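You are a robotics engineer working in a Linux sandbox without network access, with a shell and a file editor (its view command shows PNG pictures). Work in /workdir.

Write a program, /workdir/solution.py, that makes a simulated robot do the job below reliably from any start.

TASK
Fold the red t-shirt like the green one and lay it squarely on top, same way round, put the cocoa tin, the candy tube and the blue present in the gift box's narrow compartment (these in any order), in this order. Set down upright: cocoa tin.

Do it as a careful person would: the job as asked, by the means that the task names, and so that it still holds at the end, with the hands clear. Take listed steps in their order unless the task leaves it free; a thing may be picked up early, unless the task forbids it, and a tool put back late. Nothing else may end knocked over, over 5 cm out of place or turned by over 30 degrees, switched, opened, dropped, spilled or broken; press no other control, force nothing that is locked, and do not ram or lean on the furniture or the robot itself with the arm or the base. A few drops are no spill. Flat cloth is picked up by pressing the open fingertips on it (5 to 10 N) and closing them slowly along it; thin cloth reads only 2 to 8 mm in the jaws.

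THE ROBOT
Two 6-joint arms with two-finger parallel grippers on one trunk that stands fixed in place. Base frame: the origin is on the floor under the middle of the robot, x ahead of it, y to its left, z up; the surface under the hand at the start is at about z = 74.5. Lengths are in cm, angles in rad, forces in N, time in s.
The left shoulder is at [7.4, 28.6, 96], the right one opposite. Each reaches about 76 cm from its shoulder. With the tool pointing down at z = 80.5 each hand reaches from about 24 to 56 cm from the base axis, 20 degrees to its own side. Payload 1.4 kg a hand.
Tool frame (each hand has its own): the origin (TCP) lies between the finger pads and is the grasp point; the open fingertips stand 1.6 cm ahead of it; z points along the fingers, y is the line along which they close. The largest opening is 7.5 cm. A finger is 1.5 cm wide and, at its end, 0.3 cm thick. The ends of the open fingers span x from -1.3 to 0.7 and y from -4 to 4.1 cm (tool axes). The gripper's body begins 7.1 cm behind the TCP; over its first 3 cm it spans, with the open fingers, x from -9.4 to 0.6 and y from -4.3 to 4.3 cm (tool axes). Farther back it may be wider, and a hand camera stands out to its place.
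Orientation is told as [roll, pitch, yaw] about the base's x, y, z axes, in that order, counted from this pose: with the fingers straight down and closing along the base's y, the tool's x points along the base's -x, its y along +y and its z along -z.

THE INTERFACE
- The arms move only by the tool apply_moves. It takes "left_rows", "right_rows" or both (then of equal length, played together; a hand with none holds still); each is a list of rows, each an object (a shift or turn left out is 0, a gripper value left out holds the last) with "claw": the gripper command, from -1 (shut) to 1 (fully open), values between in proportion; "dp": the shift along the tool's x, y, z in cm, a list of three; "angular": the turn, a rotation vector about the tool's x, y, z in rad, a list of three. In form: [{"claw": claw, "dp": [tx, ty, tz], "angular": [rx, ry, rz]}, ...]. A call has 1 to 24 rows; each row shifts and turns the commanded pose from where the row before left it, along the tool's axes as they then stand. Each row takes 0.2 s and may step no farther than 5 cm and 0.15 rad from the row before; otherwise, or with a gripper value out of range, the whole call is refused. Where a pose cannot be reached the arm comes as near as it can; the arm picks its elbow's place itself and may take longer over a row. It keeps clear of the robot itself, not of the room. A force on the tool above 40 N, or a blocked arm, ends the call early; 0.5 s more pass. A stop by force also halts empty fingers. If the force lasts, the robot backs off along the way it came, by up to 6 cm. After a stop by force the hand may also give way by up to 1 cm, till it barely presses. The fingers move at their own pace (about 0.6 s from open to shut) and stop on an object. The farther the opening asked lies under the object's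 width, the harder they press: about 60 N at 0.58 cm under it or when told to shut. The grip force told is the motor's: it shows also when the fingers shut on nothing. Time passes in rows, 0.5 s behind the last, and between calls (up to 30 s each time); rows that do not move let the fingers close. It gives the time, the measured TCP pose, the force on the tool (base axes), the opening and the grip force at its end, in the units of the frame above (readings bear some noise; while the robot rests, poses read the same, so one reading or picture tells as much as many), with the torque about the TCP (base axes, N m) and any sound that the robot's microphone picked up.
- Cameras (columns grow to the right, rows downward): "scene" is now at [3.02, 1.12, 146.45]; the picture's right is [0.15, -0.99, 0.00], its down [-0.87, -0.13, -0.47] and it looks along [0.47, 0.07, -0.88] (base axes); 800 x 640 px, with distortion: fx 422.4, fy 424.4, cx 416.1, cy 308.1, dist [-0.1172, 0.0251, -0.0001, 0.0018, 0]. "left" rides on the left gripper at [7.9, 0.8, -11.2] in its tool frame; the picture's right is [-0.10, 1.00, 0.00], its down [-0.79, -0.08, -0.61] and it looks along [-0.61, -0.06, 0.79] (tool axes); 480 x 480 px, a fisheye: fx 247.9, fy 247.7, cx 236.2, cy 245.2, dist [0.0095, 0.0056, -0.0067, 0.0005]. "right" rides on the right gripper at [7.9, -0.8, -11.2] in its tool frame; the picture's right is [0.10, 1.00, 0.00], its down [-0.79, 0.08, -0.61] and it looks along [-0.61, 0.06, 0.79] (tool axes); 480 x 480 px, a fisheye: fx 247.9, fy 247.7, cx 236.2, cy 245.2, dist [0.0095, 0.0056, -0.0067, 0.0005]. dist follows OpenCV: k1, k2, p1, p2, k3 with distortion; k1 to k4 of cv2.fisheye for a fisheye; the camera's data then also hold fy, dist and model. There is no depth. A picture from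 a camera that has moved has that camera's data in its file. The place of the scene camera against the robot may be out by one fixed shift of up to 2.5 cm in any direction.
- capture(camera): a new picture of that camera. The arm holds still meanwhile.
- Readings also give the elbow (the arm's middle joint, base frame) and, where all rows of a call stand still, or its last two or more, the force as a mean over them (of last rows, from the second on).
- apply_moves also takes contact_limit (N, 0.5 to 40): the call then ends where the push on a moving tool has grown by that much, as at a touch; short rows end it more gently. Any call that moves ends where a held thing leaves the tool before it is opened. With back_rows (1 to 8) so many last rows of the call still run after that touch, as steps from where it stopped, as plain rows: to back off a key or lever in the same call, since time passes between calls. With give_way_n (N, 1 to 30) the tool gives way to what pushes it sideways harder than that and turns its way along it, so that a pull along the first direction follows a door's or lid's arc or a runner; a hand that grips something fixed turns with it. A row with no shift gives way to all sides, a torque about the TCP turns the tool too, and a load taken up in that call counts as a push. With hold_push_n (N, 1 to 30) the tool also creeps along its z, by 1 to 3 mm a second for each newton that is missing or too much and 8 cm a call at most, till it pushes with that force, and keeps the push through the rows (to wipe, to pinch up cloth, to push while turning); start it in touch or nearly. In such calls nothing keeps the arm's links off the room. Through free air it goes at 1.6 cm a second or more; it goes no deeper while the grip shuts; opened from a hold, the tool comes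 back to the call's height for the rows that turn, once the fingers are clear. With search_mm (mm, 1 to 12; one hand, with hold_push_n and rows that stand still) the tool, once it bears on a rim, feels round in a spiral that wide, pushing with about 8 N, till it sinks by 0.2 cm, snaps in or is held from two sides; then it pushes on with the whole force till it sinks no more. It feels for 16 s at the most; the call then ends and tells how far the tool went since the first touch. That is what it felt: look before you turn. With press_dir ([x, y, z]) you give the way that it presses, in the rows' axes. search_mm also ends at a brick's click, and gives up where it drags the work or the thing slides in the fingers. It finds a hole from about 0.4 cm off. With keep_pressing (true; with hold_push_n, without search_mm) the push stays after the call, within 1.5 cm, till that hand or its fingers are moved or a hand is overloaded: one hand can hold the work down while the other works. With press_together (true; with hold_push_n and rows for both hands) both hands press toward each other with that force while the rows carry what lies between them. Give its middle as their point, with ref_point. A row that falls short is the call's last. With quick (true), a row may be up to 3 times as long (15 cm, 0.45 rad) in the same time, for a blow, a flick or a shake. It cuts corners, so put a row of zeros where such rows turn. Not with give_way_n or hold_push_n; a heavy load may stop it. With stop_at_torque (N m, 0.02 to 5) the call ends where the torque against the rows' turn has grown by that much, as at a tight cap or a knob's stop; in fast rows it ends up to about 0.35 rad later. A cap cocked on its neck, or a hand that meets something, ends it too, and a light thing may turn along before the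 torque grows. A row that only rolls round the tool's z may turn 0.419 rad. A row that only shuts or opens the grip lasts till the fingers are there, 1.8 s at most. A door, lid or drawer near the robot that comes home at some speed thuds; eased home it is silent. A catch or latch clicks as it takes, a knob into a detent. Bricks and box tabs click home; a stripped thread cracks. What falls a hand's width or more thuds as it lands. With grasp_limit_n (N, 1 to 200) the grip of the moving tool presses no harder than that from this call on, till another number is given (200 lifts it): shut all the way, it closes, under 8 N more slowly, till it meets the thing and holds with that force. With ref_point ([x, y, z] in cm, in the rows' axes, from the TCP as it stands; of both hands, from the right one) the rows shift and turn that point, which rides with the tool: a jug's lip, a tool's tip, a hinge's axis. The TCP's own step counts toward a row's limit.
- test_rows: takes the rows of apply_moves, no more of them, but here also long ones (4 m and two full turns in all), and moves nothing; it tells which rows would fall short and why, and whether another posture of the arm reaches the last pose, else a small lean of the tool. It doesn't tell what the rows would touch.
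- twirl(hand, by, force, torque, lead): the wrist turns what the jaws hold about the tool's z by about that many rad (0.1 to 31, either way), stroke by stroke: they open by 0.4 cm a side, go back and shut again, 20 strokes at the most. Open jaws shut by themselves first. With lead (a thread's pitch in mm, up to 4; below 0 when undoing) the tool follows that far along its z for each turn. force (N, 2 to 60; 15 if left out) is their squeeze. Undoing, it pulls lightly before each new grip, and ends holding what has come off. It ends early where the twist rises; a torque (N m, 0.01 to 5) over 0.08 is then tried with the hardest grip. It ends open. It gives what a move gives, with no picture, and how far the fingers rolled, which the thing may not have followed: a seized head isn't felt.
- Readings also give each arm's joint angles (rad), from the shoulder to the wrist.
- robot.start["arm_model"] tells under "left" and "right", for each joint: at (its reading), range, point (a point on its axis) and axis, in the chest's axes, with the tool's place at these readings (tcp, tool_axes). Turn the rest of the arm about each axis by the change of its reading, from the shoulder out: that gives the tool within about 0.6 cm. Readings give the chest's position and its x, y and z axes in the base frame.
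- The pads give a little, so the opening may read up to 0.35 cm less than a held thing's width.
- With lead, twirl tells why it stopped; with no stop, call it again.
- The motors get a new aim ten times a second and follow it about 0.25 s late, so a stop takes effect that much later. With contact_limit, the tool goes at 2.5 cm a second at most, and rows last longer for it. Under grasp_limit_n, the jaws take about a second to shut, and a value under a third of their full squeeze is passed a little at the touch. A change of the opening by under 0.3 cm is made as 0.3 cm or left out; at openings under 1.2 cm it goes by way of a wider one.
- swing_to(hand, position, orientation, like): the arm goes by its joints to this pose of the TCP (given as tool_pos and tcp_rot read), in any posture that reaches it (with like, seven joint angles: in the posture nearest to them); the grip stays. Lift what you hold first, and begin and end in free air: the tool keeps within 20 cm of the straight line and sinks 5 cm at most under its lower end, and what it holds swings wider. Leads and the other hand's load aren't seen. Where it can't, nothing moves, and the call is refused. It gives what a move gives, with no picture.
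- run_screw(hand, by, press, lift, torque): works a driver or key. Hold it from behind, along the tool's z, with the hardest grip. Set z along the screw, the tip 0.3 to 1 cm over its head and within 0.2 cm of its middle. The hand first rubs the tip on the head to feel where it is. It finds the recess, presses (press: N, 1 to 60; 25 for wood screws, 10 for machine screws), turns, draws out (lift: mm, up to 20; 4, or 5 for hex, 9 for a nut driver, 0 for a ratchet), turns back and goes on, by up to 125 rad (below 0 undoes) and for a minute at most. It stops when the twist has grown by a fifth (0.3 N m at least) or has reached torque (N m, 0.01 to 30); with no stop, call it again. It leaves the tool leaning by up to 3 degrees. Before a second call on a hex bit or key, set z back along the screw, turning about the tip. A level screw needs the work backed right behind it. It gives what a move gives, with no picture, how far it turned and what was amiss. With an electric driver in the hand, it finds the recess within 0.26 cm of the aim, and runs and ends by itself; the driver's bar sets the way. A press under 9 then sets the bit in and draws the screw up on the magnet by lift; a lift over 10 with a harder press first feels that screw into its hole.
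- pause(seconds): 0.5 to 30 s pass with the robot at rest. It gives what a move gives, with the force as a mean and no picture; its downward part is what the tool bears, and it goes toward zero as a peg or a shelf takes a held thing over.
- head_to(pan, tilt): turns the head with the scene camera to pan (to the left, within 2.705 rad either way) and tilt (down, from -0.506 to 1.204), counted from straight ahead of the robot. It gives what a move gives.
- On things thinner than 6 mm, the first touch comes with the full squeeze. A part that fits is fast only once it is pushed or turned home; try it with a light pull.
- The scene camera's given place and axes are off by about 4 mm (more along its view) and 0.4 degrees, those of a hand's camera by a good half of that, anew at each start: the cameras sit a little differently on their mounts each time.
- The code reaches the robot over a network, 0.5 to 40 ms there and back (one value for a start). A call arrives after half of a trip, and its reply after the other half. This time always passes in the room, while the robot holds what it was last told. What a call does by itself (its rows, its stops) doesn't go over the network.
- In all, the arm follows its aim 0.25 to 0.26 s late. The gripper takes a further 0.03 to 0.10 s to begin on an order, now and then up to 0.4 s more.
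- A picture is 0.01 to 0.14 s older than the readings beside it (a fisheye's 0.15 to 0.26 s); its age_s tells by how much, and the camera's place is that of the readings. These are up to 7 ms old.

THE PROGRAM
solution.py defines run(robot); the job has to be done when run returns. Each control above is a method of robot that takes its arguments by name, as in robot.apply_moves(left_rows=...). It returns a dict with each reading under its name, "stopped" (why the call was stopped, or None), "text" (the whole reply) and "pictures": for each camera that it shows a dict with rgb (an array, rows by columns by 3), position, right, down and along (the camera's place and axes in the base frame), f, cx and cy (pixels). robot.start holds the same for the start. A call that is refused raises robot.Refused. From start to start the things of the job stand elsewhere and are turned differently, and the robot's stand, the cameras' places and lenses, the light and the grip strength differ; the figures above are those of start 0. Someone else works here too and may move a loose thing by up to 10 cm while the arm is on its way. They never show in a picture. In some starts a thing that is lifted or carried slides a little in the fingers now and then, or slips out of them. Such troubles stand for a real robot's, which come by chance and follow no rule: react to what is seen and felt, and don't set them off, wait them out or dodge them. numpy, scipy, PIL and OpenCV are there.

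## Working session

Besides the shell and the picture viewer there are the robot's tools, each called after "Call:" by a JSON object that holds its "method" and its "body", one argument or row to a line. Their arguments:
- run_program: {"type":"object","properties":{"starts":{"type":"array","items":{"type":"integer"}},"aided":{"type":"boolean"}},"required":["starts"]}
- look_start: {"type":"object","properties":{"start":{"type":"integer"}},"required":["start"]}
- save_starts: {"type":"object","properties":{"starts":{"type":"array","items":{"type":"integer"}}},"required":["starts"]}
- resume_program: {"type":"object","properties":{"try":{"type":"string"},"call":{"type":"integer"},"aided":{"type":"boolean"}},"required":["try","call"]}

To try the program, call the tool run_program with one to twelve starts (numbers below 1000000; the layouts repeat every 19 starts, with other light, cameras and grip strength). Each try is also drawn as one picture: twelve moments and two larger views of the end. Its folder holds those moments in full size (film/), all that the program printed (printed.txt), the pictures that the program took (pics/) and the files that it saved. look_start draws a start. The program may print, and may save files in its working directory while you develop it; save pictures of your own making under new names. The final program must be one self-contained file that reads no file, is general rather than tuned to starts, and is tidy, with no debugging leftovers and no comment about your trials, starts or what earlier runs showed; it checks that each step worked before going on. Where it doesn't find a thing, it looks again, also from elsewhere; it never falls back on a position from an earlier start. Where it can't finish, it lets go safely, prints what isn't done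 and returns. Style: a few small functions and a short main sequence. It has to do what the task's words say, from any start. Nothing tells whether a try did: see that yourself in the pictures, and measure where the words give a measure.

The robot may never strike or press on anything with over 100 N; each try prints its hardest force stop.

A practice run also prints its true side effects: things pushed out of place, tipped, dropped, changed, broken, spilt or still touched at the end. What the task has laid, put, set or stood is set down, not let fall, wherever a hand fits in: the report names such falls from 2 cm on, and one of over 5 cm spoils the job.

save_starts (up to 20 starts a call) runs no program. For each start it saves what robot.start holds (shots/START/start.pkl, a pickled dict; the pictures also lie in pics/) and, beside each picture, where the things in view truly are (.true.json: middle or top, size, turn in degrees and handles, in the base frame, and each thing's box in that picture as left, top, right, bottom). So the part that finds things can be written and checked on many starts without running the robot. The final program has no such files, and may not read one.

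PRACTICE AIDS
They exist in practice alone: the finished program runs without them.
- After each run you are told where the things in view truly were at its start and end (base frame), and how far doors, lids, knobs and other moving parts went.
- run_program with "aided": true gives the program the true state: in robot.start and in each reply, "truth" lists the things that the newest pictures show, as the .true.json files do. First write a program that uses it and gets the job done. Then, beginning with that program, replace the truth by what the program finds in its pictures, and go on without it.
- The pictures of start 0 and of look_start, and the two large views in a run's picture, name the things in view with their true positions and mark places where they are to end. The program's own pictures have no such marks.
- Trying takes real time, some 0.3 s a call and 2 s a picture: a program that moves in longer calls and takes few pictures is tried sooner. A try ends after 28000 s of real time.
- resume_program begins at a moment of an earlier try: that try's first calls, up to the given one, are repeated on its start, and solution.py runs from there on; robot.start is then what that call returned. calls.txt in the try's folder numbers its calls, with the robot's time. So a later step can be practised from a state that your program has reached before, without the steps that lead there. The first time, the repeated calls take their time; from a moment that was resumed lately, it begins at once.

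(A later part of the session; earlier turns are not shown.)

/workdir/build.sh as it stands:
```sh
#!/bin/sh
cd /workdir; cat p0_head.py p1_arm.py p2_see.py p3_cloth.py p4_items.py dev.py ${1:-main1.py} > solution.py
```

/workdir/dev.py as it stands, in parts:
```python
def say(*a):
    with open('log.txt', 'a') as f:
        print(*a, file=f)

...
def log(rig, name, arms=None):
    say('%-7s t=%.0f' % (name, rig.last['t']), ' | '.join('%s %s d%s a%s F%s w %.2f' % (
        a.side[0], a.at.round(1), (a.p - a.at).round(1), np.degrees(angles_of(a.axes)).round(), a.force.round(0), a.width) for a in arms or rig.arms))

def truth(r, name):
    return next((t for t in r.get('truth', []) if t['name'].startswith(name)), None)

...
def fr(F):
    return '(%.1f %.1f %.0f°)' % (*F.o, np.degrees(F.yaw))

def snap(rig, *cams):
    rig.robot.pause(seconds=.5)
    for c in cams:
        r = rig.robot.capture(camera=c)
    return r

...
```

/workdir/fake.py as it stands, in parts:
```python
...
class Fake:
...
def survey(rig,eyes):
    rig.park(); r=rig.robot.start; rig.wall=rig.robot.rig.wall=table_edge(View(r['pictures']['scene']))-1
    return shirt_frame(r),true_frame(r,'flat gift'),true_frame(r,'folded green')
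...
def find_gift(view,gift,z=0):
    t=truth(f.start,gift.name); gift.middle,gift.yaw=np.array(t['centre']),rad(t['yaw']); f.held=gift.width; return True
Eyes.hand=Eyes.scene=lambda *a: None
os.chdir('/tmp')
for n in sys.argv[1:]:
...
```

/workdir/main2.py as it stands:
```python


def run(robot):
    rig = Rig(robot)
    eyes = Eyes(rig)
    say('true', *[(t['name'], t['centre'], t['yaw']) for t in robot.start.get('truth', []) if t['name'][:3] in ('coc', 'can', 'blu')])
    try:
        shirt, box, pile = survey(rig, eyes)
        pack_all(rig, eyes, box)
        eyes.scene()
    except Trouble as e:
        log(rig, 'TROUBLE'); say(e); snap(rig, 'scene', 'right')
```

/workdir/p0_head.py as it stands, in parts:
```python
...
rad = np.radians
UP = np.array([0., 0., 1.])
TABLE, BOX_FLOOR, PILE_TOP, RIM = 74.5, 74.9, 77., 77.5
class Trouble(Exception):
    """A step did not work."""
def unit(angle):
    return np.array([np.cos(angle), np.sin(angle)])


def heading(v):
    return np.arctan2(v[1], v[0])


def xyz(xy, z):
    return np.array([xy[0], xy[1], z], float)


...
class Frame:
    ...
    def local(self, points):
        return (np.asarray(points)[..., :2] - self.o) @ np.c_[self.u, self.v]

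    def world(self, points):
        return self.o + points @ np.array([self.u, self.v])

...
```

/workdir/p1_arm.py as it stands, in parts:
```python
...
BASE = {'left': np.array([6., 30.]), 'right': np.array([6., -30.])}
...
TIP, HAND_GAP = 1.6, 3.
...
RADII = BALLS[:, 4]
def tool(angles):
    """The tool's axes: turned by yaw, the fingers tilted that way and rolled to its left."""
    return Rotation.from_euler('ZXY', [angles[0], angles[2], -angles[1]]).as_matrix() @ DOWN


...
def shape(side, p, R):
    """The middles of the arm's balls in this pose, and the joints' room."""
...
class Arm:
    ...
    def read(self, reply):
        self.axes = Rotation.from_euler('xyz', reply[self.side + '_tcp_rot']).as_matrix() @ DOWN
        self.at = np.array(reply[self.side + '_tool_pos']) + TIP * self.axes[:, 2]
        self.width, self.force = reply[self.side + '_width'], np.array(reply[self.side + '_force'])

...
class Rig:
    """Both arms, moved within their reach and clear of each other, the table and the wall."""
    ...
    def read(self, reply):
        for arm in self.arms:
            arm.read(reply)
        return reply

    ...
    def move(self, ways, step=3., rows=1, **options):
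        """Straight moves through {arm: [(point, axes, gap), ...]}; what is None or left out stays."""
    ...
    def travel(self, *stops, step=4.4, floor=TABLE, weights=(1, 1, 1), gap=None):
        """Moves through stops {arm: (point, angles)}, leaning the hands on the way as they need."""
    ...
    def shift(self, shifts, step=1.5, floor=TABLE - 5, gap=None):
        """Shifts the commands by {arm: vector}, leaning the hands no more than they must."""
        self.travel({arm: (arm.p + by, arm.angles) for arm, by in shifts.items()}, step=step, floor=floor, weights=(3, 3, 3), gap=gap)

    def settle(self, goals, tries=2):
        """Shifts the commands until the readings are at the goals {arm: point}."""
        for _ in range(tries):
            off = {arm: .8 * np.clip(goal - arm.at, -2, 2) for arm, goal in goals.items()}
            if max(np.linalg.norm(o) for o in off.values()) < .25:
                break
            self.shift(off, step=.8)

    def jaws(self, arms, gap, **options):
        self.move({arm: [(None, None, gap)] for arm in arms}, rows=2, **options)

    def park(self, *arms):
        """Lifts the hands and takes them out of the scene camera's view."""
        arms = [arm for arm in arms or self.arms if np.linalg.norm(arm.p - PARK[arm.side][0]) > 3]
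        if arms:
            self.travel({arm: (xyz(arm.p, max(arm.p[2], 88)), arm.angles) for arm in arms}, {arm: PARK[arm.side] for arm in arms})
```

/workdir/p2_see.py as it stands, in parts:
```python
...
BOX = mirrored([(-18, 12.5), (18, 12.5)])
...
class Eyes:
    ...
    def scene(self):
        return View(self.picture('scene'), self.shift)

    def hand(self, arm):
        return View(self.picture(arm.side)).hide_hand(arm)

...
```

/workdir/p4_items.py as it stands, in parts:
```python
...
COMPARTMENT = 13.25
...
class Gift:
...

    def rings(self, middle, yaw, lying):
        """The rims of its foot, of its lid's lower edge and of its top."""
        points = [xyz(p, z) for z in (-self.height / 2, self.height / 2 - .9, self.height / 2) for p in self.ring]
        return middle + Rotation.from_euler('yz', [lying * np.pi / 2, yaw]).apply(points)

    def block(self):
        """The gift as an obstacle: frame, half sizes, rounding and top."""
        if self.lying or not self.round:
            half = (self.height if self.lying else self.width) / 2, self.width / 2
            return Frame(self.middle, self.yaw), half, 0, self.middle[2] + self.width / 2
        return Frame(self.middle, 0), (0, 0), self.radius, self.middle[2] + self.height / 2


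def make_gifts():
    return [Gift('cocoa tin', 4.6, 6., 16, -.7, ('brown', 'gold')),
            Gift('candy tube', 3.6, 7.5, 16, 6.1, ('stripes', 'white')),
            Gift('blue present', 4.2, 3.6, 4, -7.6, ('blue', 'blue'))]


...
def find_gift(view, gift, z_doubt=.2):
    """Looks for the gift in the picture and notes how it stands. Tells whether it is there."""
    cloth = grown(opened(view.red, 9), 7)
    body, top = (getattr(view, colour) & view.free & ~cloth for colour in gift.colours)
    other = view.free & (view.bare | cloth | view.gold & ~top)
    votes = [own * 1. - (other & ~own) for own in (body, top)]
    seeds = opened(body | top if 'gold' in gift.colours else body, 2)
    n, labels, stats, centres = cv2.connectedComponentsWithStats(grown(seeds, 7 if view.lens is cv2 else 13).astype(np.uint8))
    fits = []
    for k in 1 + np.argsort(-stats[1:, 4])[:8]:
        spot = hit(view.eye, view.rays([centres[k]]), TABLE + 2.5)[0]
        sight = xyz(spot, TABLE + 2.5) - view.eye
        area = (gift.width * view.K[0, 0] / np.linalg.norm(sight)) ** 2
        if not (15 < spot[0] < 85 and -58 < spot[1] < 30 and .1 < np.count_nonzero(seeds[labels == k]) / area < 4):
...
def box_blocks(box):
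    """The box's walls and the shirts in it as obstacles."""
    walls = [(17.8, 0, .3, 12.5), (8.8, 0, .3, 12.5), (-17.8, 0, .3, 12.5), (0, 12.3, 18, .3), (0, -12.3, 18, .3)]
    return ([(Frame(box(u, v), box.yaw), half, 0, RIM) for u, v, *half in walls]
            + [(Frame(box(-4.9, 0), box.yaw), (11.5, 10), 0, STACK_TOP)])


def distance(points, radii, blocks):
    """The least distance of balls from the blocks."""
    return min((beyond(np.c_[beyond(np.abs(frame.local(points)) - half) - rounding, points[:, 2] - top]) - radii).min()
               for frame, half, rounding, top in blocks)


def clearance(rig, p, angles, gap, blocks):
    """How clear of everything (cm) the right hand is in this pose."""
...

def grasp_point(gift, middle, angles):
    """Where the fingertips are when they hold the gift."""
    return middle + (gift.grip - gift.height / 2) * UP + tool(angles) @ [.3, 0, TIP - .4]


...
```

```bash
cd /workdir; python3 - <<'E'
s=open('p4_items.py').read()
s=s.replace("    other = view.free & (view.bare | cloth | view.gold & ~top)\n","    other = view.free & (view.bare | view.gold & ~top)\n")
a=s.index("def grasp_point")
s=s[:a]+'''def grasp_point(gift, middle, angles, axis=UP):
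    """Where the fingertips are when they hold the gift."""
    return middle + (gift.grip - gift.height / 2) * axis + tool(angles) @ [.3, 0, TIP - .4]


def leeway(rig, p, angles, gap, blocks):
    """The least clearance on the way to that pose along the fingers."""
    return min(clearance(rig, p - back * tool(angles)[:, 2], angles, gap, blocks) for back in (0, 4, 8))


def takes(rig, gift, blocks):
    """The ways to take the gift: merit, the hand's angles, and the hand's tilt once the gift is upright."""
    outward = heading(gift.middle[:2] - BASE['right'])
    period = np.pi if gift.lying else np.pi / 2
    yaws = rad(np.arange(-100, 101, 10)) if gift.round and not gift.lying else (gift.yaw - outward) % period - np.arange(-1, 3) * period
    return [(leeway(rig, grasp_point(gift, gift.middle, angles, gift.axis), angles, 7.5, blocks) - .3 * abs(yaw),
             angles, tilt + gift.lying * np.pi / 2 * np.cos(angles[0] - gift.yaw))
            for yaw in yaws if abs(yaw) < 2 for tilt in rad(np.arange(-55 * gift.lying, 51, 5)) for angles in [np.array([outward + yaw, tilt, 0])]]


def puts(rig, gift, blocks, spot, yaws, tilts):
    """The ways to stand the gift on the spot: merit, the hand's angles, and the spot."""
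    middle = spot + gift.height / 2 * UP
    return [(leeway(rig, grasp_point(gift, middle, angles), angles, gift.width + 1.6, blocks), angles, spot)
            for yaw in yaws for tilt in tilts for angles in [np.array([yaw, tilt, 0])]]


def pairing(gift, starts, ends):
    """The best take and put that leave the gift about upright: merit, angles, angles and spot."""
    return max(((min(a, b) + .1 * max(a, b) - .5 * abs(put[1]) - .7 * abs(put[1] - tilt) / gift.steady, take, put, spot)
                for a, take, tilt in starts for b, put, spot in ends if abs(put[1] - tilt) <= gift.steady),
               key=lambda plan: plan[0], default=(-99, None, None, None))


def plan_gift(rig, gift, blocks, box):
    """The best move of the gift into its slot or else to a place from where it can be taken there."""
    starts = takes(rig, gift, blocks)
    ends = [(merit - abs(put[0] - box.yaw) - .6 * nearer, put, spot) for nearer in (0, .9) for merit, put, spot in
            puts(rig, gift, blocks, box(COMPARTMENT - nearer, gift.slot, BOX_FLOOR), box.yaw + rad([-10, 0, 10, 20, 30]), rad(np.arange(0, 46, 5)))]
    plan = pairing(gift, starts, ends)
    best, put, _ = max(ends, key=lambda end: end[0])
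    if plan[0] > min(best, 1.5) - 1.2:
        return plan
    tilt = max(starts, key=lambda start: start[0] - .5 * abs(start[2] - put[1]))[2]
    ends = []
    for spot in (np.array([x, y, TABLE]) for x in range(32, 57, 4) for y in np.arange(rig.wall + 6, 15, 3)):
        if distance(spot[None], gift.radius + 2.5, blocks) > 0 and abs(box.local(spot)[1]) > 12:
            yaws = heading(spot[:2] - BASE['right']) + rad([-30, 0, 30] if tilt >= 0 else [-90, -60, 60, 90])
            again = max(puts(rig, gift, blocks, spot, yaws if tilt >= 0 else yaws[:1] + np.pi / 2, [put[1]]), key=lambda end: end[0])
            ends += [(min(merit, again[0]) - .01 * np.linalg.norm(spot - gift.middle), angles, spot) for merit, angles, _ in
                     puts(rig, gift, blocks, spot, [again[1][0]] if tilt >= 0 else yaws, [tilt])]
    detour = pairing(gift, starts, ends)
    return (detour[0] - 1,) + detour[1:] if detour[0] > plan[0] + .7 else plan


def carry_height(held, stops, blocks):
    """By how much the stops (point, angles) must rise for the hand and the points it holds to pass over everything."""
    poses = [(p + (q - p) * t, tool(a + (b - a) * t)) for (p, a), (q, b) in zip(stops, stops[1:]) for t in np.linspace(0, 1, 9)]
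    points = np.vstack([np.vstack([p + held @ R.T, shape('right', p, R)[0]]) for p, R in poses])
    radii = np.tile(np.r_[np.zeros(len(held)), RADII], len(poses))
    return next((rise for rise in range(4, 13) if distance(points + rise * UP, radii, blocks) > 1.6), 13)


def take_gift(rig, eyes, gift, take):
    """Grips the gift where the hand's camera shows it. Gives its rims in the tool's axes, and how far the reading is off in height."""
    R = rig.R
    before = grasp_point(gift, gift.middle, take, gift.axis) - 8 * tool(take)[:, 2]
    high = max(before[2], 90)
    rig.travel({R: (xyz(R.p, max(R.p[2], high)), R.angles)}, {R: (xyz(before, high), take)}, {R: (before, take)}, gap=7.5)
    known, lying = gift.middle, gift.lying
    if not find_gift(eyes.hand(R), gift, .7) or np.linalg.norm(gift.middle - known) > 3 or gift.lying != lying:
        raise Trouble(f'the {gift.name} is no longer where it was')
    t = truth(rig.robot.pause(seconds=.5), gift.name); say('   true', t and (t['centre'], t['yaw']))
    if gift.lying or not gift.round:
        take[0] += (gift.yaw - take[0] + np.pi / 4) % (np.pi / 2) - np.pi / 4
    p = grasp_point(gift, gift.middle, take, gift.axis)
    near = p - 4.5 * tool(take)[:, 2]
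    rig.travel({R: (near + R.p - R.at, take)}, step=2, weights=(3, 3, 3))
    rig.settle({R: near}, 1)
    rig.shift({R: p - R.at})
    rig.settle({R: p}, 1)
    rig.jaws([R], 0., grasp_limit_n=20)
    log(rig, 'grip', [R]); say('   want', p.round(1))
    if abs(R.width - gift.width) > .7:
        raise Trouble('missed the ' + gift.name)
    standing = gift.rings(xyz(gift.middle, TABLE + (gift.width if gift.lying else gift.height) / 2), gift.yaw, gift.lying)
    return (standing - R.at) @ R.R


def move_gift(rig, eyes, gift, plan, blocks, box):
    R = rig.R
    _, take, put, spot = plan
    say('plan', gift.name, round(plan[0], 1), np.degrees(take[:2]).round(), np.degrees(put[:2]).round(), box.local(spot).round(1))
    held = take_gift(rig, eyes, gift, take)
    rims = held @ tool(put).T
    q = spot - xyz(rims[:len(gift.ring)].mean(0), rims[:, 2].min())
    stops = [(R.p, take), (q, put)]
    packing = in_compartment(box, spot)
    if packing:
        beside = q + xyz(box.u + box.v * (np.clip(box.local(R.p)[1], -16, 16) - gift.slot), 0)
        stops.insert(1, (beside, (take + 2 * put) / 3))
    rise = carry_height(held, stops, blocks)
    rig.travel(*({R: (p + (rise + .5) * UP, angles)} for p, angles in stops), step=2.5, weights=(1, 3, 3))
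    log(rig, 'carried %d' % rise, [R])
    offset = eyes.offset(R, box.world(BOX), RIM, 1., 'pale') if packing else None
    if offset is not None:
        q[:2] += offset
    rig.shift({R: q + 3.6 * UP - R.at})
    rig.settle({R: q + 3.6 * UP})
    rig.shift({R: q - .6 * UP - R.at}, step=.8)
    log(rig, 'set', [R]); say('   want', q.round(1))
    rig.move({R: [(None, None, gift.width + 1.8)]}, rows=3)
    rig.shift({R: -5 * R.R[:, 2] + 2 * UP}, step=2)
    gift.middle = spot + gift.height / 2 * UP


def in_compartment(box, point):
    return np.all(np.abs(box.local(point) - [COMPARTMENT, 0]) < [4.2, 12])


def pack_all(rig, eyes, box):
    gifts = make_gifts()
    for _ in range(12):
        rig.park()
        view = eyes.scene()
        seen = [gift for gift in gifts if find_gift(view, gift)]
        loose = [gift for gift in seen if not in_compartment(box, gift.middle) or gift.lying and gift is gifts[0]]
        if not loose:
            break
        blocks = {gift: box_blocks(box) + [other.block() for other in seen if other is not gift] for gift in loose}
        plans = {gift: plan_gift(rig, gift, blocks[gift], box) for gift in loose}
        gift = max(loose, key=lambda gift: plans[gift][0])
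        try:
            move_gift(rig, eyes, gift, plans[gift], blocks[gift], box)
        except Trouble as trouble:
            log(rig, 'TROUBLE'); say(trouble); snap(rig, 'right')
            rig.jaws([rig.R], 7.5)
'''
s=s.replace('''    def rings(self''','''    @property
    def axis(self):
        return xyz(unit(self.yaw), 0) if self.lying else UP

    def rings(self''')
open('p4_items.py','w').write(s)
s=open('fake.py').read()
s=s.replace("    t=truth(f.start,gift.name); gift.middle,gift.yaw=np.array(t['centre']),rad(t['yaw']); f.held=gift.width; return True","""    if gift.middle is None: t=truth(f.start,gift.name); gift.middle,gift.yaw=np.array(t['centre']),rad(t['yaw'])
    f.held=gift.width; return True
_mg=move_gift
def move_gift(rig,eyes,gift,plan,*a):
    _mg(rig,eyes,gift,plan,*a); gift.yaw=plan[2][0]; gift.lying=False""")
open('fake.py','w').write(s)
E
./build.sh main2.py; cat > plans.sh <<'E'
grep -E "^plan|TROUBLE|^true" /tmp/log.txt | sed 's/^true.*/@/' | tr '\n' ';' | tr '@' '\n' | sed 's/plan//g; s/  */ /g;s/\.\([] ]\)/\1/g;s/cocoa //g;s/candy //g;s/blue //g'; echo
E
rm -f /tmp/log.txt; time timeout 550 python3 fake.py 0 6 9 11 12 14 16 18 | cut -c1-120|tr '\n' ' '; sh plans.sh
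```

```text
0    t=57 6    t=58 9    t=56 11    t=54 12    t=62 14    t=60 16    t=56 18    t=62 
; tin 2.0 [-14 25] [ 1 25] [13.3 -0.7]; tube 1.8 [-54 30] [ 1 30] [13.3 6.1]; present 1.7 [-17 25] [ 1 25] [13.3 -7.6];
; tube 2.0 [-4 20] [-5 20] [13.2 6.1]; tin 0.2 [-63 50] [-5 35] [13.2 -0.7]; present -5.8 [-109 40] [15 40] [13.2 -7.6];
; tin 1.8 [-16 30] [ 5 30] [13.2 -0.7]; present 1.5 [-47 25] [-5 25] [13.2 -7.6]; tube 0.7 [-3 35] [15 35] [12.3 6.1];
; tube 1.9 [-19 25] [-7 25] [13.3 6.1]; tin 1.9 [17 15] [ 3 15] [13.3 -0.7]; present 1.2 [-22 40] [-7 25] [13.2 -7.6];
; tin 1.0 [-57 35] [11 35] [13.2 -0.7]; tube 1.1 [-68 45] [11 35] [13.2 6.1]; present -2.2 [-58 35] [31 35] [13.3 -7.6];
; present 0.4 [-34 25] [27 40] [13.3 -7.6]; tin -0.4 [-6 40] [ 7 40] [13.3 -0.7]; tube -0.7 [63 45] [ 7 45] [13.2 6.1];
; tin 1.9 [-27 30] [-14 30] [13.3 -0.7]; present 1.6 [17 25] [-14 25] [13.3 -7.6]; tube 1.4 [-17 35] [-4 35] [13.3 6.1];
; present -0.6 [-81 30] [26 35] [12.3 -7.6]; tin -0.7 [-73 50] [ 6 35] [13.2 -0.7]; tube -6.4 [-94 50] [ 6 45] [13.2 6.1];
real	0m45.601s
user	0m45.616s
sys	0m0.135s
```

```bash
cd /workdir; cat > t6.py <<'E'
import sys
src=open('fake.py').read().split("os.chdir")[0]; exec(src)
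say=print
for n,k in ((6,2),(12,2),(18,1)):
    f=Fake(n); rig=Rig(f); _,box,_=survey(rig,None); G=make_gifts()
    for g in G: find_gift(None,g)
    g=G[k]; blocks=box_blocks(box)
    print(n,g.name,g.middle,np.degrees(g.yaw),'box',fr(box),'local',box.local(g.middle).round(1),'wall',rig.wall,[x.middle for x in G])
    st=takes(rig,g,blocks)
    print(' take',[(round(m,1),*np.degrees(a[:2]).round()) for t in range(0,51,10) for m,a,_ in [max((s for s in st if abs(np.degrees(s[2])-t)<1),key=lambda s:s[0])]])
    e=puts(rig,g,blocks,box(12.35,g.slot,BOX_FLOOR),box.yaw+rad([-10,0,10,20,30,40]),rad(np.arange(20,46,5)))
    print(np.array([x[0] for x in e]).reshape(6,-1).round(1))
E
python3 t6.py 2>&1 | sed 's/np.float64//g'
```

```text
6 blue present [ 51.  -41.   76.3] -109.0 box (42.3 -13.7 -5°) local [ 11.  -26.4] wall -41.0 [array([ 29.7, -40.2,  77.5]), array([ 35.6, -32.3,  78.2]), array([ 51. , -41. ,  76.3])]
 take [((-13.8), (-19.0), (0.0)), ((-12.6), (-19.0), (10.0)), ((-11.3), (-19.0), (20.0)), ((-8.0), (-109.0), (30.0)), ((-5.5), (-109.0), (40.0)), ((-7.1), (-19.0), (50.0))]
[[ 1.5  1.5  0.6 -0.7 -2.1 -3.5]
 [ 1.7  1.7  0.6 -0.7 -2.1 -3.5]
 [ 1.7  1.7  0.7 -0.6 -1.  -1. ]
 [ 1.7  1.8  1.3  0.8  0.5  0.2]
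 [ 1.7  1.4  1.   0.6  0.2 -0.2]
 [ 1.3  1.3  0.9  0.6  0.2 -0.2]]
12 blue present [ 53.7 -40.6  76.3] 122.0 box (53.2 -18.1 11°) local [ -3.8 -22.2] wall -43.25 [array([ 33.1, -38.5,  77.5]), array([ 39.5, -41.2,  78.2]), array([ 53.7, -40.6,  76.3])]
 take [((-13.4), (32.0), (0.0)), ((-10.0), (32.0), (10.0)), ((-7.4), (-58.0), (20.0)), ((-3.8), (-58.0), (30.0)), ((-2.7), (-58.0), (40.0)), ((-4.7), (-58.0), (50.0))]
[[-23.7 -16.8   0.6  -0.7  -2.1  -3.5]
 [-23.7 -16.8   0.6  -0.7  -2.1  -3.5]
 [-24.1 -17.4  -0.8  -0.6  -1.   -1. ]
 [-25.  -18.7  -9.    0.8   0.5   0.2]
 [-26.3 -20.6 -15.1   0.6   0.2  -0.2]
 [-28.  -23.1 -18.3 -13.8   0.2  -0.2]]
18 candy tube [ 50.  -49.2  78.2] -130.0 box (54.7 -19.4 6°) local [ -7.8 -29.1] wall -44.75 [array([ 42.4, -45.2,  77.5]), array([ 50. , -49.2,  78.2]), array([ 54.8, -41.1,  76.3])]
 take [((-18.0), (16.0), (0.0)), ((-19.6), (-4.0), (10.0)), ((-19.3), (-4.0), (20.0)), ((-14.9), (-84.0), (30.0)), ((-10.3), (-94.0), (40.0)), ((-5.7), (-94.0), (50.0))]
[[-32.  -25.2 -18.7  -8.    0.9  -0.5]
 [-31.3 -24.2 -17.4  -0.5   0.9  -0.5]
 [-31.1 -23.8 -16.9   1.2   0.9  -0.5]
 [-31.3 -24.1 -17.3  -0.2   0.9  -0.5]
 [-31.9 -25.1 -18.5  -6.4   0.9  -0.5]
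 [-33.1 -26.7 -20.6 -14.8   0.9  -0.5]]
```

```bash
cd /workdir; sed -i "s/table_edge(View(r\['pictures'\]\['scene'\]))-1/min(truth(r,k)['centre'][1] for k in ('coc','can','blu'))-7/" fake.py; rm -f /tmp/log.txt; time timeout 570 python3 fake.py $(seq 0 18) | cut -c1-120|tr '\n' ' '; sh plans.sh | cat -n
```

```text
0    t=57 1    t=57 2    t=57 3    t=57 4    t=54 5    t=57 6    t=54 7    t=54 8    t=59 9    t=56 10    t=53 11    t=54 12    t=59 13    t=54 14    t=60 15    t=55 16    t=57 17    t=55 18    t=58      1	
     2	; tin 2.0 [-14 25] [ 1 25] [13.3 -0.7]; tube 1.8 [-54 30] [ 1 30] [13.3 6.1]; present 1.7 [-17 25] [ 1 25] [13.3 -7.6];
     3	; tin 2.0 [-11 20] [-2 20] [13.2 -0.7]; present 1.6 [-11 15] [-2 15] [13.2 -7.6]; tube 1.5 [-43 20] [-2 25] [13.3 6.1];
     4	; tube 1.9 [-5 30] [-2 30] [13.3 6.1]; present 1.7 [ 7 20] [-2 20] [13.2 -7.6]; tin 1.7 [-75 25] [-2 25] [13.2 -0.7];
     5	; tin 2.0 [-0 25] [-1 25] [13.3 -0.7]; present 1.6 [-26 20] [-1 20] [13.3 -7.6]; tube 1.5 [-64 35] [-1 35] [13.3 6.1];
     6	; tin 2.1 [-11 15] [ 7 15] [13.2 -0.7]; tube 2.0 [-7 20] [ 7 20] [13.2 6.1]; present 1.6 [26 20] [ 7 20] [13.3 -7.6];
     7	; tin 2.0 [-13 20] [-10 20] [13.3 -0.7]; present 1.7 [ 4 25] [-10 25] [13.2 -7.6]; tube 1.6 [81 25] [-10 25] [13.3 6.1];
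     8	; tin 2.1 [-23 10] [-5 10] [13.2 -0.7]; tube 2.0 [-4 20] [-5 20] [13.2 6.1]; present 1.7 [-19 25] [-5 25] [13.2 -7.6];
     9	; tube 2.1 [-18 15] [ 3 15] [13.2 6.1]; tin 1.9 [ 3 10] [13 10] [13.2 -0.7]; present 1.6 [-50 20] [ 3 20] [13.3 -7.6];
    10	; tin 2.0 [-14 25] [17 25] [13.2 -0.7]; tube 1.7 [-63 30] [17 30] [13.2 6.1]; present 1.6 [11 25] [17 25] [13.2 -7.6];
    11	; tin 1.8 [-16 30] [ 5 30] [13.2 -0.7]; present 1.5 [-47 25] [-5 25] [13.2 -7.6]; tube 0.7 [-3 35] [15 35] [12.3 6.1];
    12	; tube 2.1 [ 3 10] [ 1 10] [13.3 6.1]; tin 1.9 [-48 5] [11 5] [13.3 -0.7]; present 1.7 [-18 25] [ 1 25] [13.3 -7.6];
    13	; tube 1.9 [-19 25] [-7 25] [13.3 6.1]; tin 1.9 [-43 15] [ 3 15] [13.3 -0.7]; present 1.7 [-22 25] [-7 25] [13.2 -7.6];
    14	; tube 1.9 [-18 35] [11 35] [13.2 6.1]; tin 1.0 [-37 35] [11 35] [13.2 -0.7]; present 0.2 [-58 25] [31 35] [13.3 -7.6];
    15	; tube 1.9 [ 7 30] [-1 30] [13.2 6.1]; tin 1.8 [-39 25] [-1 25] [13.2 -0.7]; present 1.6 [-21 15] [-1 15] [13.2 -7.6];
    16	; present 0.4 [-34 25] [27 40] [13.3 -7.6]; tin -0.4 [-6 40] [ 7 40] [13.3 -0.7]; tube -0.7 [63 45] [ 7 45] [13.2 6.1];
    17	; tin 2.0 [-3 25] [ 1 25] [13.2 -0.7]; tube 1.9 [-6 30] [ 1 30] [13.2 6.1]; present 1.4 [-49 20] [ 1 20] [13.2 -7.6];
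    18	; tin 1.9 [-27 30] [-14 30] [13.3 -0.7]; present 1.6 [-73 25] [-14 25] [13.3 -7.6]; tube 1.4 [-17 35] [-4 35] [13.3 6.1];
    19	; tin 2.0 [-0 20] [-2 20] [13.2 -0.7]; tube 1.9 [-1 30] [-2 30] [13.3 6.1]; present 1.6 [-25 20] [-2 20] [13.2 -7.6];
    20	; tin 1.0 [-23 35] [ 6 35] [13.2 -0.7]; tube 0.8 [-24 40] [ 6 40] [13.2 6.1]; present 0.7 [ 9 40] [26 40] [13.2 -7.6];
real	1m43.340s
user	1m43.410s
sys	0m0.088s
```

```bash
cd /workdir; ./build.sh main2.py
```

```text
(no output)
```

Call:
{"method": "run_program", "body": {
  "starts": [0,3,10,12,14],
  "aided": true
}}

```text
start 0: the program ran to its end; ended at 101 s after 71 calls; force stops 0; side effects: none; picture: runs/018_start0/film.png
truly, at the start (base frame, cm): red t-shirt middle [45.0, 32.1, 74.7], its own corners (two of the hem, then the upper outer ends) [[21.6, 15.8, 74.7], [22.1, 49.1, 74.7], [56.9, 57.1, 74.8], [56.1, 6.7, 74.8]], the middle of its top edge [65.3, 31.8, 74.7], 100% lying open; cocoa tin middle [37.2, -37.6, 77.5], turned -13.0 degrees; gift box's narrow compartment top [61.1, -13.6, 74.9], turned -89.0 degrees; candy tube middle [28.7, -40.2, 78.2], turned 169.0 degrees; blue present middle [52.3, -39.6, 76.3], turned -17.0 degrees; folded green t-shirt middle [42.9, -13.9, 75.9], turned -89.0 degrees; flat gift box middle [47.8, -13.8, 76.0], turned -89.0 degrees
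truly, at the end (base frame, cm): red t-shirt middle [45.0, 32.1, 74.7], its own corners (two of the hem, then the upper outer ends) [[21.6, 15.8, 74.7], [22.1, 49.1, 74.7], [56.9, 57.1, 74.8], [56.1, 6.7, 74.8]], the middle of its top edge [65.3, 31.8, 74.7], 100% lying open; cocoa tin middle [59.5, -14.6, 77.9], turned -4.0 degrees; gift box's narrow compartment top [61.1, -13.6, 74.9], turned -89.0 degrees; candy tube middle [60.0, -7.8, 78.6], turned -132.0 degrees; blue present middle [60.4, -21.5, 76.7], turned 20.0 degrees; folded green t-shirt middle [42.9, -13.9, 75.9], turned -89.0 degrees; flat gift box middle [47.8, -13.8, 76.0], turned -89.0 degrees

start 3: the program ran to its end; ended at 102 s after 70 calls; force stops 0; side effects: none; picture: runs/018_start3/film.png
truly, at the start (base frame, cm): red t-shirt middle [54.9, 36.4, 74.7], its own corners (two of the hem, then the upper outer ends) [[33.8, 17.2, 74.7], [30.0, 50.3, 74.7], [63.5, 62.7, 74.8], [69.2, 12.6, 74.8]], the middle of its top edge [75.1, 38.7, 74.7], 100% lying open; cocoa tin middle [51.3, -30.1, 77.5], turned 14.0 degrees; gift box's narrow compartment top [59.5, -9.4, 74.9], turned -91.0 degrees; candy tube middle [27.5, -27.6, 78.2], turned -157.0 degrees; blue present middle [37.7, -34.1, 76.3], turned -26.0 degrees; folded green t-shirt middle [41.4, -9.1, 75.9], turned -91.0 degrees; flat gift box middle [46.3, -9.2, 76.0], turned -91.0 degrees
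truly, at the end (base frame, cm): red t-shirt middle [54.9, 36.4, 74.7], its own corners (two of the hem, then the upper outer ends) [[33.8, 17.2, 74.7], [30.0, 50.3, 74.7], [63.5, 62.7, 74.8], [69.2, 12.6, 74.8]], the middle of its top edge [75.1, 38.7, 74.7], 100% lying open; cocoa tin middle [60.2, -9.5, 77.9], turned 13.0 degrees; gift box's narrow compartment top [59.5, -9.4, 74.9], turned -91.0 degrees; candy tube middle [58.7, -3.5, 78.6], turned -93.0 degrees; blue present middle [59.4, -16.8, 76.7], turned -4.0 degrees; folded green t-shirt middle [41.4, -9.1, 75.9], turned -91.0 degrees

start 10: the program ran to its end; ended at 184 s after 153 calls; force stops 0; side effects: none; picture: runs/018_start10/film.png
truly, at the start (base frame, cm): red t-shirt middle [45.0, 30.3, 74.7], its own corners (two of the hem, then the upper outer ends) [[21.3, 14.4, 74.7], [22.5, 47.7, 74.7], [57.4, 55.1, 74.8], [55.6, 4.7, 74.8]], the middle of its top edge [65.3, 29.6, 74.7], 100% lying open; cocoa tin middle [21.1, -32.1, 77.5], turned 86.0 degrees; gift box's narrow compartment top [48.3, -9.9, 74.9], turned -89.0 degrees; candy tube middle [37.9, -28.5, 78.2], turned 172.0 degrees; blue present middle [46.2, -35.1, 76.3], turned -108.0 degrees; folded green t-shirt middle [30.1, -10.2, 75.9], turned -90.0 degrees; flat gift box middle [35.0, -10.1, 76.0], turned -89.0 degrees
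truly, at the end (base frame, cm): red t-shirt middle [45.0, 30.3, 74.7], its own corners (two of the hem, then the upper outer ends) [[21.3, 14.4, 74.7], [22.5, 47.7, 74.7], [57.4, 55.1, 74.8], [55.6, 4.7, 74.8]], the middle of its top edge [65.3, 29.6, 74.7], 100% lying open; cocoa tin middle [21.1, -32.1, 77.5], turned 86.0 degrees; gift box's narrow compartment top [48.3, -9.9, 74.9], turned -89.0 degrees; candy tube middle [49.0, -3.8, 78.6], turned 170.0 degrees; blue present middle [49.2, -17.6, 76.7], turned -93.0 degrees; folded green t-shirt middle [30.1, -10.2, 75.9], turned -90.0 degrees; flat gift box middle [35.0, -10.1, 76.0], turned -89.0 degrees

start 12: the program ran to its end; ended at 172 s after 125 calls; force stops 0; side effects: blue present was let fall 3 cm into its place; picture: runs/018_start12/film.png
truly, at the start (base frame, cm): red t-shirt middle [57.6, 34.0, 74.7], its own corners (two of the hem, then the upper outer ends) [[33.2, 19.3, 74.7], [35.8, 52.5, 74.7], [71.0, 58.3, 74.8], [67.1, 8.0, 74.8]], the middle of its top edge [77.8, 32.5, 74.7], 100% lying open; cocoa tin middle [33.1, -38.5, 77.5], turned 88.0 degrees; gift box's narrow compartment top [66.2, -15.6, 74.9], turned -79.0 degrees; candy tube middle [39.5, -41.2, 78.2], turned 111.0 degrees; blue present middle [53.7, -40.6, 76.3], turned 122.0 degrees; folded green t-shirt middle [48.4, -19.1, 75.9], turned -79.0 degrees; flat gift box middle [53.2, -18.1, 76.0], turned -79.0 degrees
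truly, at the end (base frame, cm): red t-shirt middle [57.6, 34.0, 74.7], its own corners (two of the hem, then the upper outer ends) [[33.2, 19.3, 74.7], [35.8, 52.5, 74.7], [71.0, 58.3, 74.8], [67.1, 8.0, 74.8]], the middle of its top edge [77.8, 32.5, 74.7], 100% lying open; cocoa tin middle [66.6, -16.1, 77.9], turned 67.0 degrees; gift box's narrow compartment top [66.2, -15.6, 74.9], turned -79.0 degrees; candy tube middle [65.5, -10.2, 77.8], turned 121.0 degrees; blue present middle [68.5, -21.7, 76.7], turned -149.0 degrees; folded green t-shirt middle [48.4, -19.1, 75.9], turned -79.0 degrees

start 14: the program ran to its end; ended at 197 s after 137 calls; force stops 0; side effects: none; picture: runs/018_start14/film.png
truly, at the start (base frame, cm): red t-shirt middle [54.1, 32.3, 74.7], its own corners (two of the hem, then the upper outer ends) [[30.1, 16.9, 74.7], [31.9, 50.1, 74.7], [66.9, 56.8, 74.8], [64.2, 6.4, 74.8]], the middle of its top edge [74.4, 31.2, 74.7], 100% lying open; cocoa tin middle [53.6, -35.0, 77.5], turned 94.0 degrees; gift box's narrow compartment top [68.0, -10.5, 74.9], turned -83.0 degrees; candy tube middle [29.4, -20.3, 78.2], turned 56.0 degrees; blue present middle [31.1, -31.9, 76.3], turned -124.0 degrees; folded green t-shirt middle [50.0, -12.7, 75.9], turned -84.0 degrees; flat gift box middle [54.9, -12.1, 76.0], turned -83.0 degrees
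truly, at the end (base frame, cm): red t-shirt middle [54.1, 32.3, 74.7], its own corners (two of the hem, then the upper outer ends) [[30.1, 16.9, 74.7], [31.9, 50.1, 74.7], [66.9, 56.8, 74.8], [64.2, 6.4, 74.8]], the middle of its top edge [74.4, 31.2, 74.7], 100% lying open; cocoa tin middle [60.3, -11.9, 79.3], turned 99.0 degrees; gift box's narrow compartment top [68.5, -10.6, 74.9], turned -83.0 degrees; candy tube middle [29.4, -20.3, 78.2], turned 56.0 degrees; blue present middle [68.3, -18.4, 76.7], turned -58.0 degrees; folded green t-shirt middle [50.5, -12.9, 75.9], turned -83.0 degrees; flat gift box middle [55.4, -12.3, 76.0], turned -83.0 degrees
```

```bash
cd /workdir; for n in 0 12; do echo == $n; cut -c1-150 runs/018_start$n/log.txt | head -70; done
```

```text
== 0
true ('cocoa tin', [37.2, -37.6, 77.5], -13.0) ('candy tube', [28.7, -40.2, 78.2], 169.0) ('blue present', [52.3, -39.6, 76.3], -17.0)
survey -48.5 (21.3 31.7 -0°) (47.7 -14.3 1°) (42.7 -14.5 2°) [1. 1. 1.] [ 0.   0.  -1.2]
find cocoa tin 1.48 0.71 [ 37.2 -38.1  77.5] 0 0; 0.37 0.20 [ 37.6 -38.6  76.7] 310 1;
find candy tube 2.42 0.80 [ 28.7 -41.1  78.2] 0 0; 1.02 0.34 [ 29.4 -42.2  76.3] 301 1;
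find blue present 0.75 0.35 [ 52.4 -40.3  76.3] -14 0; 0.75 0.35 [ 52.5 -40.5  76.3] 73 0;
plan cocoa tin 2.0 [-15.  25.] [ 1. 25.] [13.2 -0.7]
find cocoa tin 1.41 0.84 [ 38.  -38.3  77.6] 0 0; 0.64 0.59 [ 42.4 -39.1  77.7] 168 1;
   true ([37.2, -37.6, 77.5], -13.0)
grip    t=21 r [ 38.6 -38.5  78.2] d[ 0.5 -0.4 -0.1] a[-14.  25.   0.] F[-2.  0.  0.] w 4.42
   want [ 38.3 -38.4  78. ]
carried 5 t=26 r [ 61.8 -14.6  84.7] d[-0.2 -0.1 -0.6] a[ 2. 26.  1.] F[-6. -1. -1.] w 4.42
offset right [0.2 0.4 0.5] [-3.  4. -2.] 0.72 199
set     t=31 r [ 61.8 -14.4  78.8] d[-0.2  0.5 -1.6] a[ 2. 25.  0.] F[4. 1. 7.] w 4.42
   want [ 61.8 -14.4  78.6]
find cocoa tin 0.69 0.39 [ 59.8 -16.   77.5] 0 0; 0.40 0.26 [ 63.5 -18.9  76.8] 112 1;
find candy tube 2.38 0.78 [ 28.8 -41.2  78.2] 0 0; 1.01 0.33 [ 29.3 -42.1  76.3] 301 1;
find blue present 0.81 0.37 [ 52.4 -40.2  76.3] 73 0; 0.81 0.37 [ 52.7 -40.3  76.3] -17 0;
plan candy tube 1.8 [-56.  30.] [ 1. 30.] [13.2  6.1]
find candy tube 1.10 0.50 [ 29.5 -41.1  78.1] 0 0; 0.94 0.58 [ 30.5 -42.9  76.2] -57 1;
   true ([28.7, -40.2, 78.2], 169.0)
grip    t=52 r [ 29.5 -41.3  78.6] d[ 0.1 -0.  -0. ] a[-57.  30.  -0.] F[-1.  0.  2.] w 3.49
   want [ 29.7 -41.4  78.9]
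carried 8 t=59 r [61.1 -8.1 88.3] d[-0.1  0.1 -0.8] a[ 2. 32.  1.] F[-7. -3. -2.] w 3.46
offset right [-0.4  0.9  0.6] [-2.  4. -1.] 0.56 169
set     t=65 r [61.  -6.9 80.2] d[-0.2  0.3 -1.9] a[ 3. 32.  1.] F[-2. -1.  3.] w 3.46
   want [60.6 -7.1 79. ]
find cocoa tin 0.66 0.38 [ 59.8 -15.9  77.5] 0 0; 0.42 0.27 [ 63.3 -18.7  76.8] 111 1;
find candy tube 1.68 0.73 [60.2 -8.1 78.2] 0 0; 1.48 0.64 [57.7 -8.4 76.3] 174 1;
find blue present 0.85 0.39 [ 52.5 -40.3  76.3] -17 0; 0.84 0.40 [ 52.3 -40.3  76.3] 67 0;
plan blue present 0.5 [-17.  20.] [21. 20.] [13.3 -7.6]
find blue present 0.71 0.51 [ 52.8 -40.3  76.6] -17 0; 0.71 0.51 [ 52.9 -40.2  76.7] 73 0;
   true ([52.3, -39.6, 76.3], -17.0)
grip    t=85 r [ 53.6 -40.5  76.5] d[-0.1 -0.3 -0.7] a[-16.  21.   0.] F[-3.  1.  1.] w 4.12
   want [ 53.  -40.3  76.3]
carried 5 t=88 r [ 62.  -21.8  83.2] d[-0.1  0.5 -0.8] a[19. 23. -1.] F[-7. -0. -1.] w 4.12
offset right [-0.1  0.8 -0.2] [ 0.  6. -1.] 0.61 184
set     t=92 r [ 62.1 -20.5  77. ] d[-0.4  0.6 -2.2] a[21. 23. -1.] F[-0. -1.  4.] w 4.12
   want [ 61.9 -20.6  76.9]
find cocoa tin 0.73 0.42 [ 59.5 -14.8  77.5] 0 0; 0.41 0.27 [ 63.  -18.1  76.8] 116 1;
find candy tube 1.66 0.73 [60.2 -8.2 78.2] 0 0; 1.51 0.65 [58.2 -7.9 76.3] 166 1;
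find blue present 1.08 0.57 [ 61.1 -22.6  76.3] 17 0; 1.08 0.57 [ 61.1 -22.6  76.3] 19 0;
== 12
true ('cocoa tin', [33.1, -38.5, 77.5], 88.0) ('candy tube', [39.5, -41.2, 78.2], 111.0) ('blue present', [53.7, -40.6, 76.3], 122.0)
survey -48.0 (35.2 36.0 -4°) (54.1 -17.9 11°) (49.2 -18.9 11°) [1. 1. 1.] [ 0.   0.  -0.7]
find cocoa tin 1.54 0.73 [ 33.8 -38.5  77.5] 0 0; 0.50 0.26 [ 37.9 -40.9  76.8] 164 1;
find candy tube 2.07 0.71 [ 40.5 -41.4  78.2] 0 0; 0.99 0.35 [ 41.5 -42.3  76.3] -51 1;
find blue present 0.98 0.47 [ 54.8 -40.7  76.3] 34 0; 0.97 0.47 [ 54.8 -40.7  76.3] 33 0;
plan candy tube 1.4 [-18.  35.] [11. 35.] [12.4  6.1]
find candy tube 0.23 0.20 [ 45.8 -42.9  76.2] -22 1; 0.23 0.20 [ 45.8 -42.8  76.1] 338 1;
TROUBLE t=14 l [21.9 50.  97.9] d[0.1 0.  0.1] a[50.  1.  1.] F[-2. -2. -2.] w 7.50 | r [ 37.  -39.9  86.3] d[-0.4 -0.2 -0.7] a[-17.  35.   0.] F[ 0. 
the candy tube is no longer where it was
find cocoa tin 1.52 0.72 [ 34.1 -38.6  77.5] 0 0; 0.53 0.28 [ 37.7 -40.8  76.8] 164 1;
find candy tube 2.09 0.71 [ 40.4 -41.3  78.2] 0 0; 1.02 0.36 [ 41.4 -42.3  76.3] -48 1;
find blue present 1.02 0.49 [ 54.9 -40.7  76.3] 34 0; 1.02 0.49 [ 54.9 -40.7  76.3] 33 0;
plan candy tube 1.4 [-18.  35.] [11. 35.] [12.4  6.1]
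find candy tube 0.22 0.11 [ 45.4 -42.6  78. ] 0 0; 0.17 0.17 [ 46.5 -43.4  76. ] -28 1;
TROUBLE t=25 l [21.9 50.  97.9] d[ 0.1 -0.   0.1] a[50.  1.  1.] F[-0. -2. -2.] w 7.50 | r [ 36.5 -39.6  85.8] d[-0.  -0.5 -0.1] a[-17.  35.   0.] F[0
the candy tube is no longer where it was
find cocoa tin 1.28 0.68 [ 34.9 -31.9  77.5] 0 0; 0.28 0.18 [ 38.6 -31.8  76.8] 197 1;
find candy tube 2.15 0.74 [ 40.5 -41.2  78.2] 0 0; 1.08 0.38 [ 41.5 -42.4  76.3] -48 1;
find blue present 1.04 0.50 [ 54.8 -40.7  76.3] 31 0; 1.04 0.50 [ 54.9 -40.7  76.3] 33 0;
plan candy tube 1.4 [-18.  35.] [11. 35.] [12.4  6.1]
find candy tube 0.38 0.18 [ 41.  -41.6  77.9] 0 0; 0.33 0.26 [ 43.1 -42.1  75.7] -17 1;
TROUBLE t=36 l [22.  50.1 97.9] d[ 0.  -0.1  0.1] a[50.  1.  1.] F[-1. -2. -2.] w 7.50 | r [ 36.6 -39.5  86.4] d[-0.1 -0.4 -0.7] a[-17.  35.   0.] F[0
the candy tube is no longer where it was
find cocoa tin 1.27 0.67 [ 34.9 -31.9  77.5] 0 0; 0.29 0.18 [ 38.7 -31.6  76.8] 197 1;
find candy tube 2.18 0.75 [ 40.4 -41.3  78.2] 0 0; 1.08 0.38 [ 41.4 -42.5  76.3] -48 1;
find blue present 0.97 0.47 [ 54.8 -40.7  76.3] 34 0; 0.97 0.46 [ 54.8 -40.7  76.3] 33 0;
plan candy tube 1.4 [-18.  35.] [11. 35.] [12.4  6.1]
find candy tube 0.36 0.17 [ 40.8 -41.6  78. ] 0 0; 0.32 0.24 [ 42.9 -42.   76. ] 344 1;
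TROUBLE t=47 l [22.  50.1 98. ] d[-0.  -0.1  0. ] a[50.  1.  1.] F[-0. -2. -1.] w 7.50 | r [ 36.8 -39.7  86.1] d[-0.3 -0.4 -0.4] a[-17.  35.   0.] F[1
the candy tube is no longer where it was
find cocoa tin 1.31 0.70 [ 34.9 -31.9  77.5] 0 0; 0.27 0.17 [ 38.8 -31.7  76.8] 197 1;
find candy tube 2.15 0.73 [ 40.5 -41.3  78.2] 0 0; 1.11 0.39 [ 41.4 -42.4  76.3] -48 1;
find blue present 1.03 0.49 [ 54.8 -40.7  76.3] 31 0; 1.02 0.49 [ 54.9 -40.7  76.3] 33 0;
plan candy tube 1.4 [-18.  35.] [11. 35.] [12.4  6.1]
find candy tube 0.37 0.17 [ 40.9 -41.6  77.9] 0 0; 0.31 0.25 [ 43.2 -42.   75.7] -14 1;
TROUBLE t=58 l [22.  50.1 98. ] d[-0.  -0.1  0. ] a[50.  1.  1.] F[-0. -1. -0.] w 7.50 | r [ 36.7 -39.8  86.2] d[-0.2 -0.2 -0.6] a[-17.  35.   0.] F[-
the candy tube is no longer where it was
find cocoa tin 1.24 0.65 [ 34.8 -32.   77.5] 0 0; 0.28 0.18 [ 38.8 -31.7  76.8] 197 1;
find candy tube 2.14 0.72 [ 40.5 -41.3  78.2] 0 0; 1.06 0.38 [ 41.4 -42.4  76.3] 312 1;
find blue present 1.02 0.48 [ 54.8 -40.7  76.3] 31 0; 1.02 0.49 [ 54.9 -40.7  76.3] 33 0;
plan candy tube 1.4 [-18.  35.] [11. 35.] [12.4  6.1]
find candy tube 0.41 0.19 [ 41.  -41.6  77.8] 0 0; 0.34 0.26 [ 43.1 -41.9  75.6] -14 1;
TROUBLE t=70 l [22.1 50.1 98. ] d[-0.1 -0.1 -0. ] a[50.  1.  1.] F[-1. -1. -0.] w 7.50 | r [ 36.7 -39.8  86.3] d[-0.1 -0.2 -0.7] a[-17.  35.   0.] F[ 
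the candy tube is no longer where it was
find cocoa tin 1.29 0.68 [ 34.9 -31.9  77.5] 0 0; 0.28 0.18 [ 39.1 -31.7  76.8] 202 1;
find candy tube 2.16 0.73 [ 40.5 -41.4  78.2] 0 0; 1.08 0.38 [ 41.4 -42.4  76.3] 310 1;
find blue present 0.99 0.47 [ 54.8 -40.7  76.3] 31 0; 0.99 0.47 [ 54.9 -40.7  76.3] 33 0;
plan candy tube 1.4 [-18.  35.] [11. 35.] [12.4  6.1]
find candy tube 0.52 0.23 [ 40.8 -41.6  78.1] 0 0; 0.42 0.30 [ 42.9 -41.9  76. ] -11 1;
   true ([39.5, -41.2, 78.2], 111.0)
grip    t=92 r [ 41.9 -42.   79.4] d[ 0.  -0.2 -0.3] a[-17.  36.   0.] F[-3.  1.  0.] w 3.23
   want [ 41.2 -41.7  79. ]
carried 6 t=98 r [65.9 -9.6 86.2] d[0.3 0.2 0.1] a[14. 39.  0.] F[-6. -1. -2.] w 3.23
offset right [-1.  -0.1  0.5] [-3.  2. -0.] 0.6 167
set     t=103 r [66.2 -9.  82.3] d[-1.2  0.2 -1.2] a[13. 42. -0.] F[7. 1. 2.] w 3.23
   want [65.1 -9.5 79.8]
find cocoa tin 1.29 0.68 [ 34.8 -31.9  77.5] 0 0; 0.30 0.19 [ 38.3 -32.   76.8] 202 1;
find candy tube 1.71 0.71 [66.6 -8.7 76.3] 151 1; 1.68 0.71 [66.6 -8.6 76.3] 153 1;
find blue present 1.06 0.51 [ 54.8 -40.8  76.3] 33 0; 1.05 0.51 [ 54.8 -40.7  76.3] 34 0;
plan cocoa tin 1.0 [26. 35.] [11. 35.] [13.3 -0.7]
find cocoa tin 1.53 0.88 [ 35.  -31.7  77.1] 0 0; 0.78 0.55 [ 35.7 -31.4  76.7] 22 1;
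   true ([33.9, -32.1, 77.5], 85.0)
grip    t=124 r [ 36.3 -31.6  78. ] d[ 0.1 -0.1 -0.1] a[27. 35. -0.] F[-2. -0.  0.] w 4.28
   want [ 35.3 -31.5  77.6]
carried 9 t=129 r [ 68.4 -15.9  88.4] d[ 0.1 -0.4 -0.5] a[13. 41.  0.] F[-7. -2. -1.] w 4.28
offset right [-0.4  0.9 -0.7] [-3.  4.  2.] 0.53 180
set     t=135 r [ 68.8 -15.3  78.9] d[-0.3  0.1 -2.3] a[12. 42. -0.] F[ 0. -1.  2.] w 4.28
   want [ 68.1 -15.5  78.4]
find cocoa tin 0.72 0.39 [ 67.9 -15.7  77.5] 0 0; 0.32 0.21 [ 70.5 -19.7  76.8] 101 1;
find candy tube 1.69 0.71 [66.6 -8.6 76.3] 150 1; 1.66 0.70 [67.  -8.9 76.3] 154 1;
```

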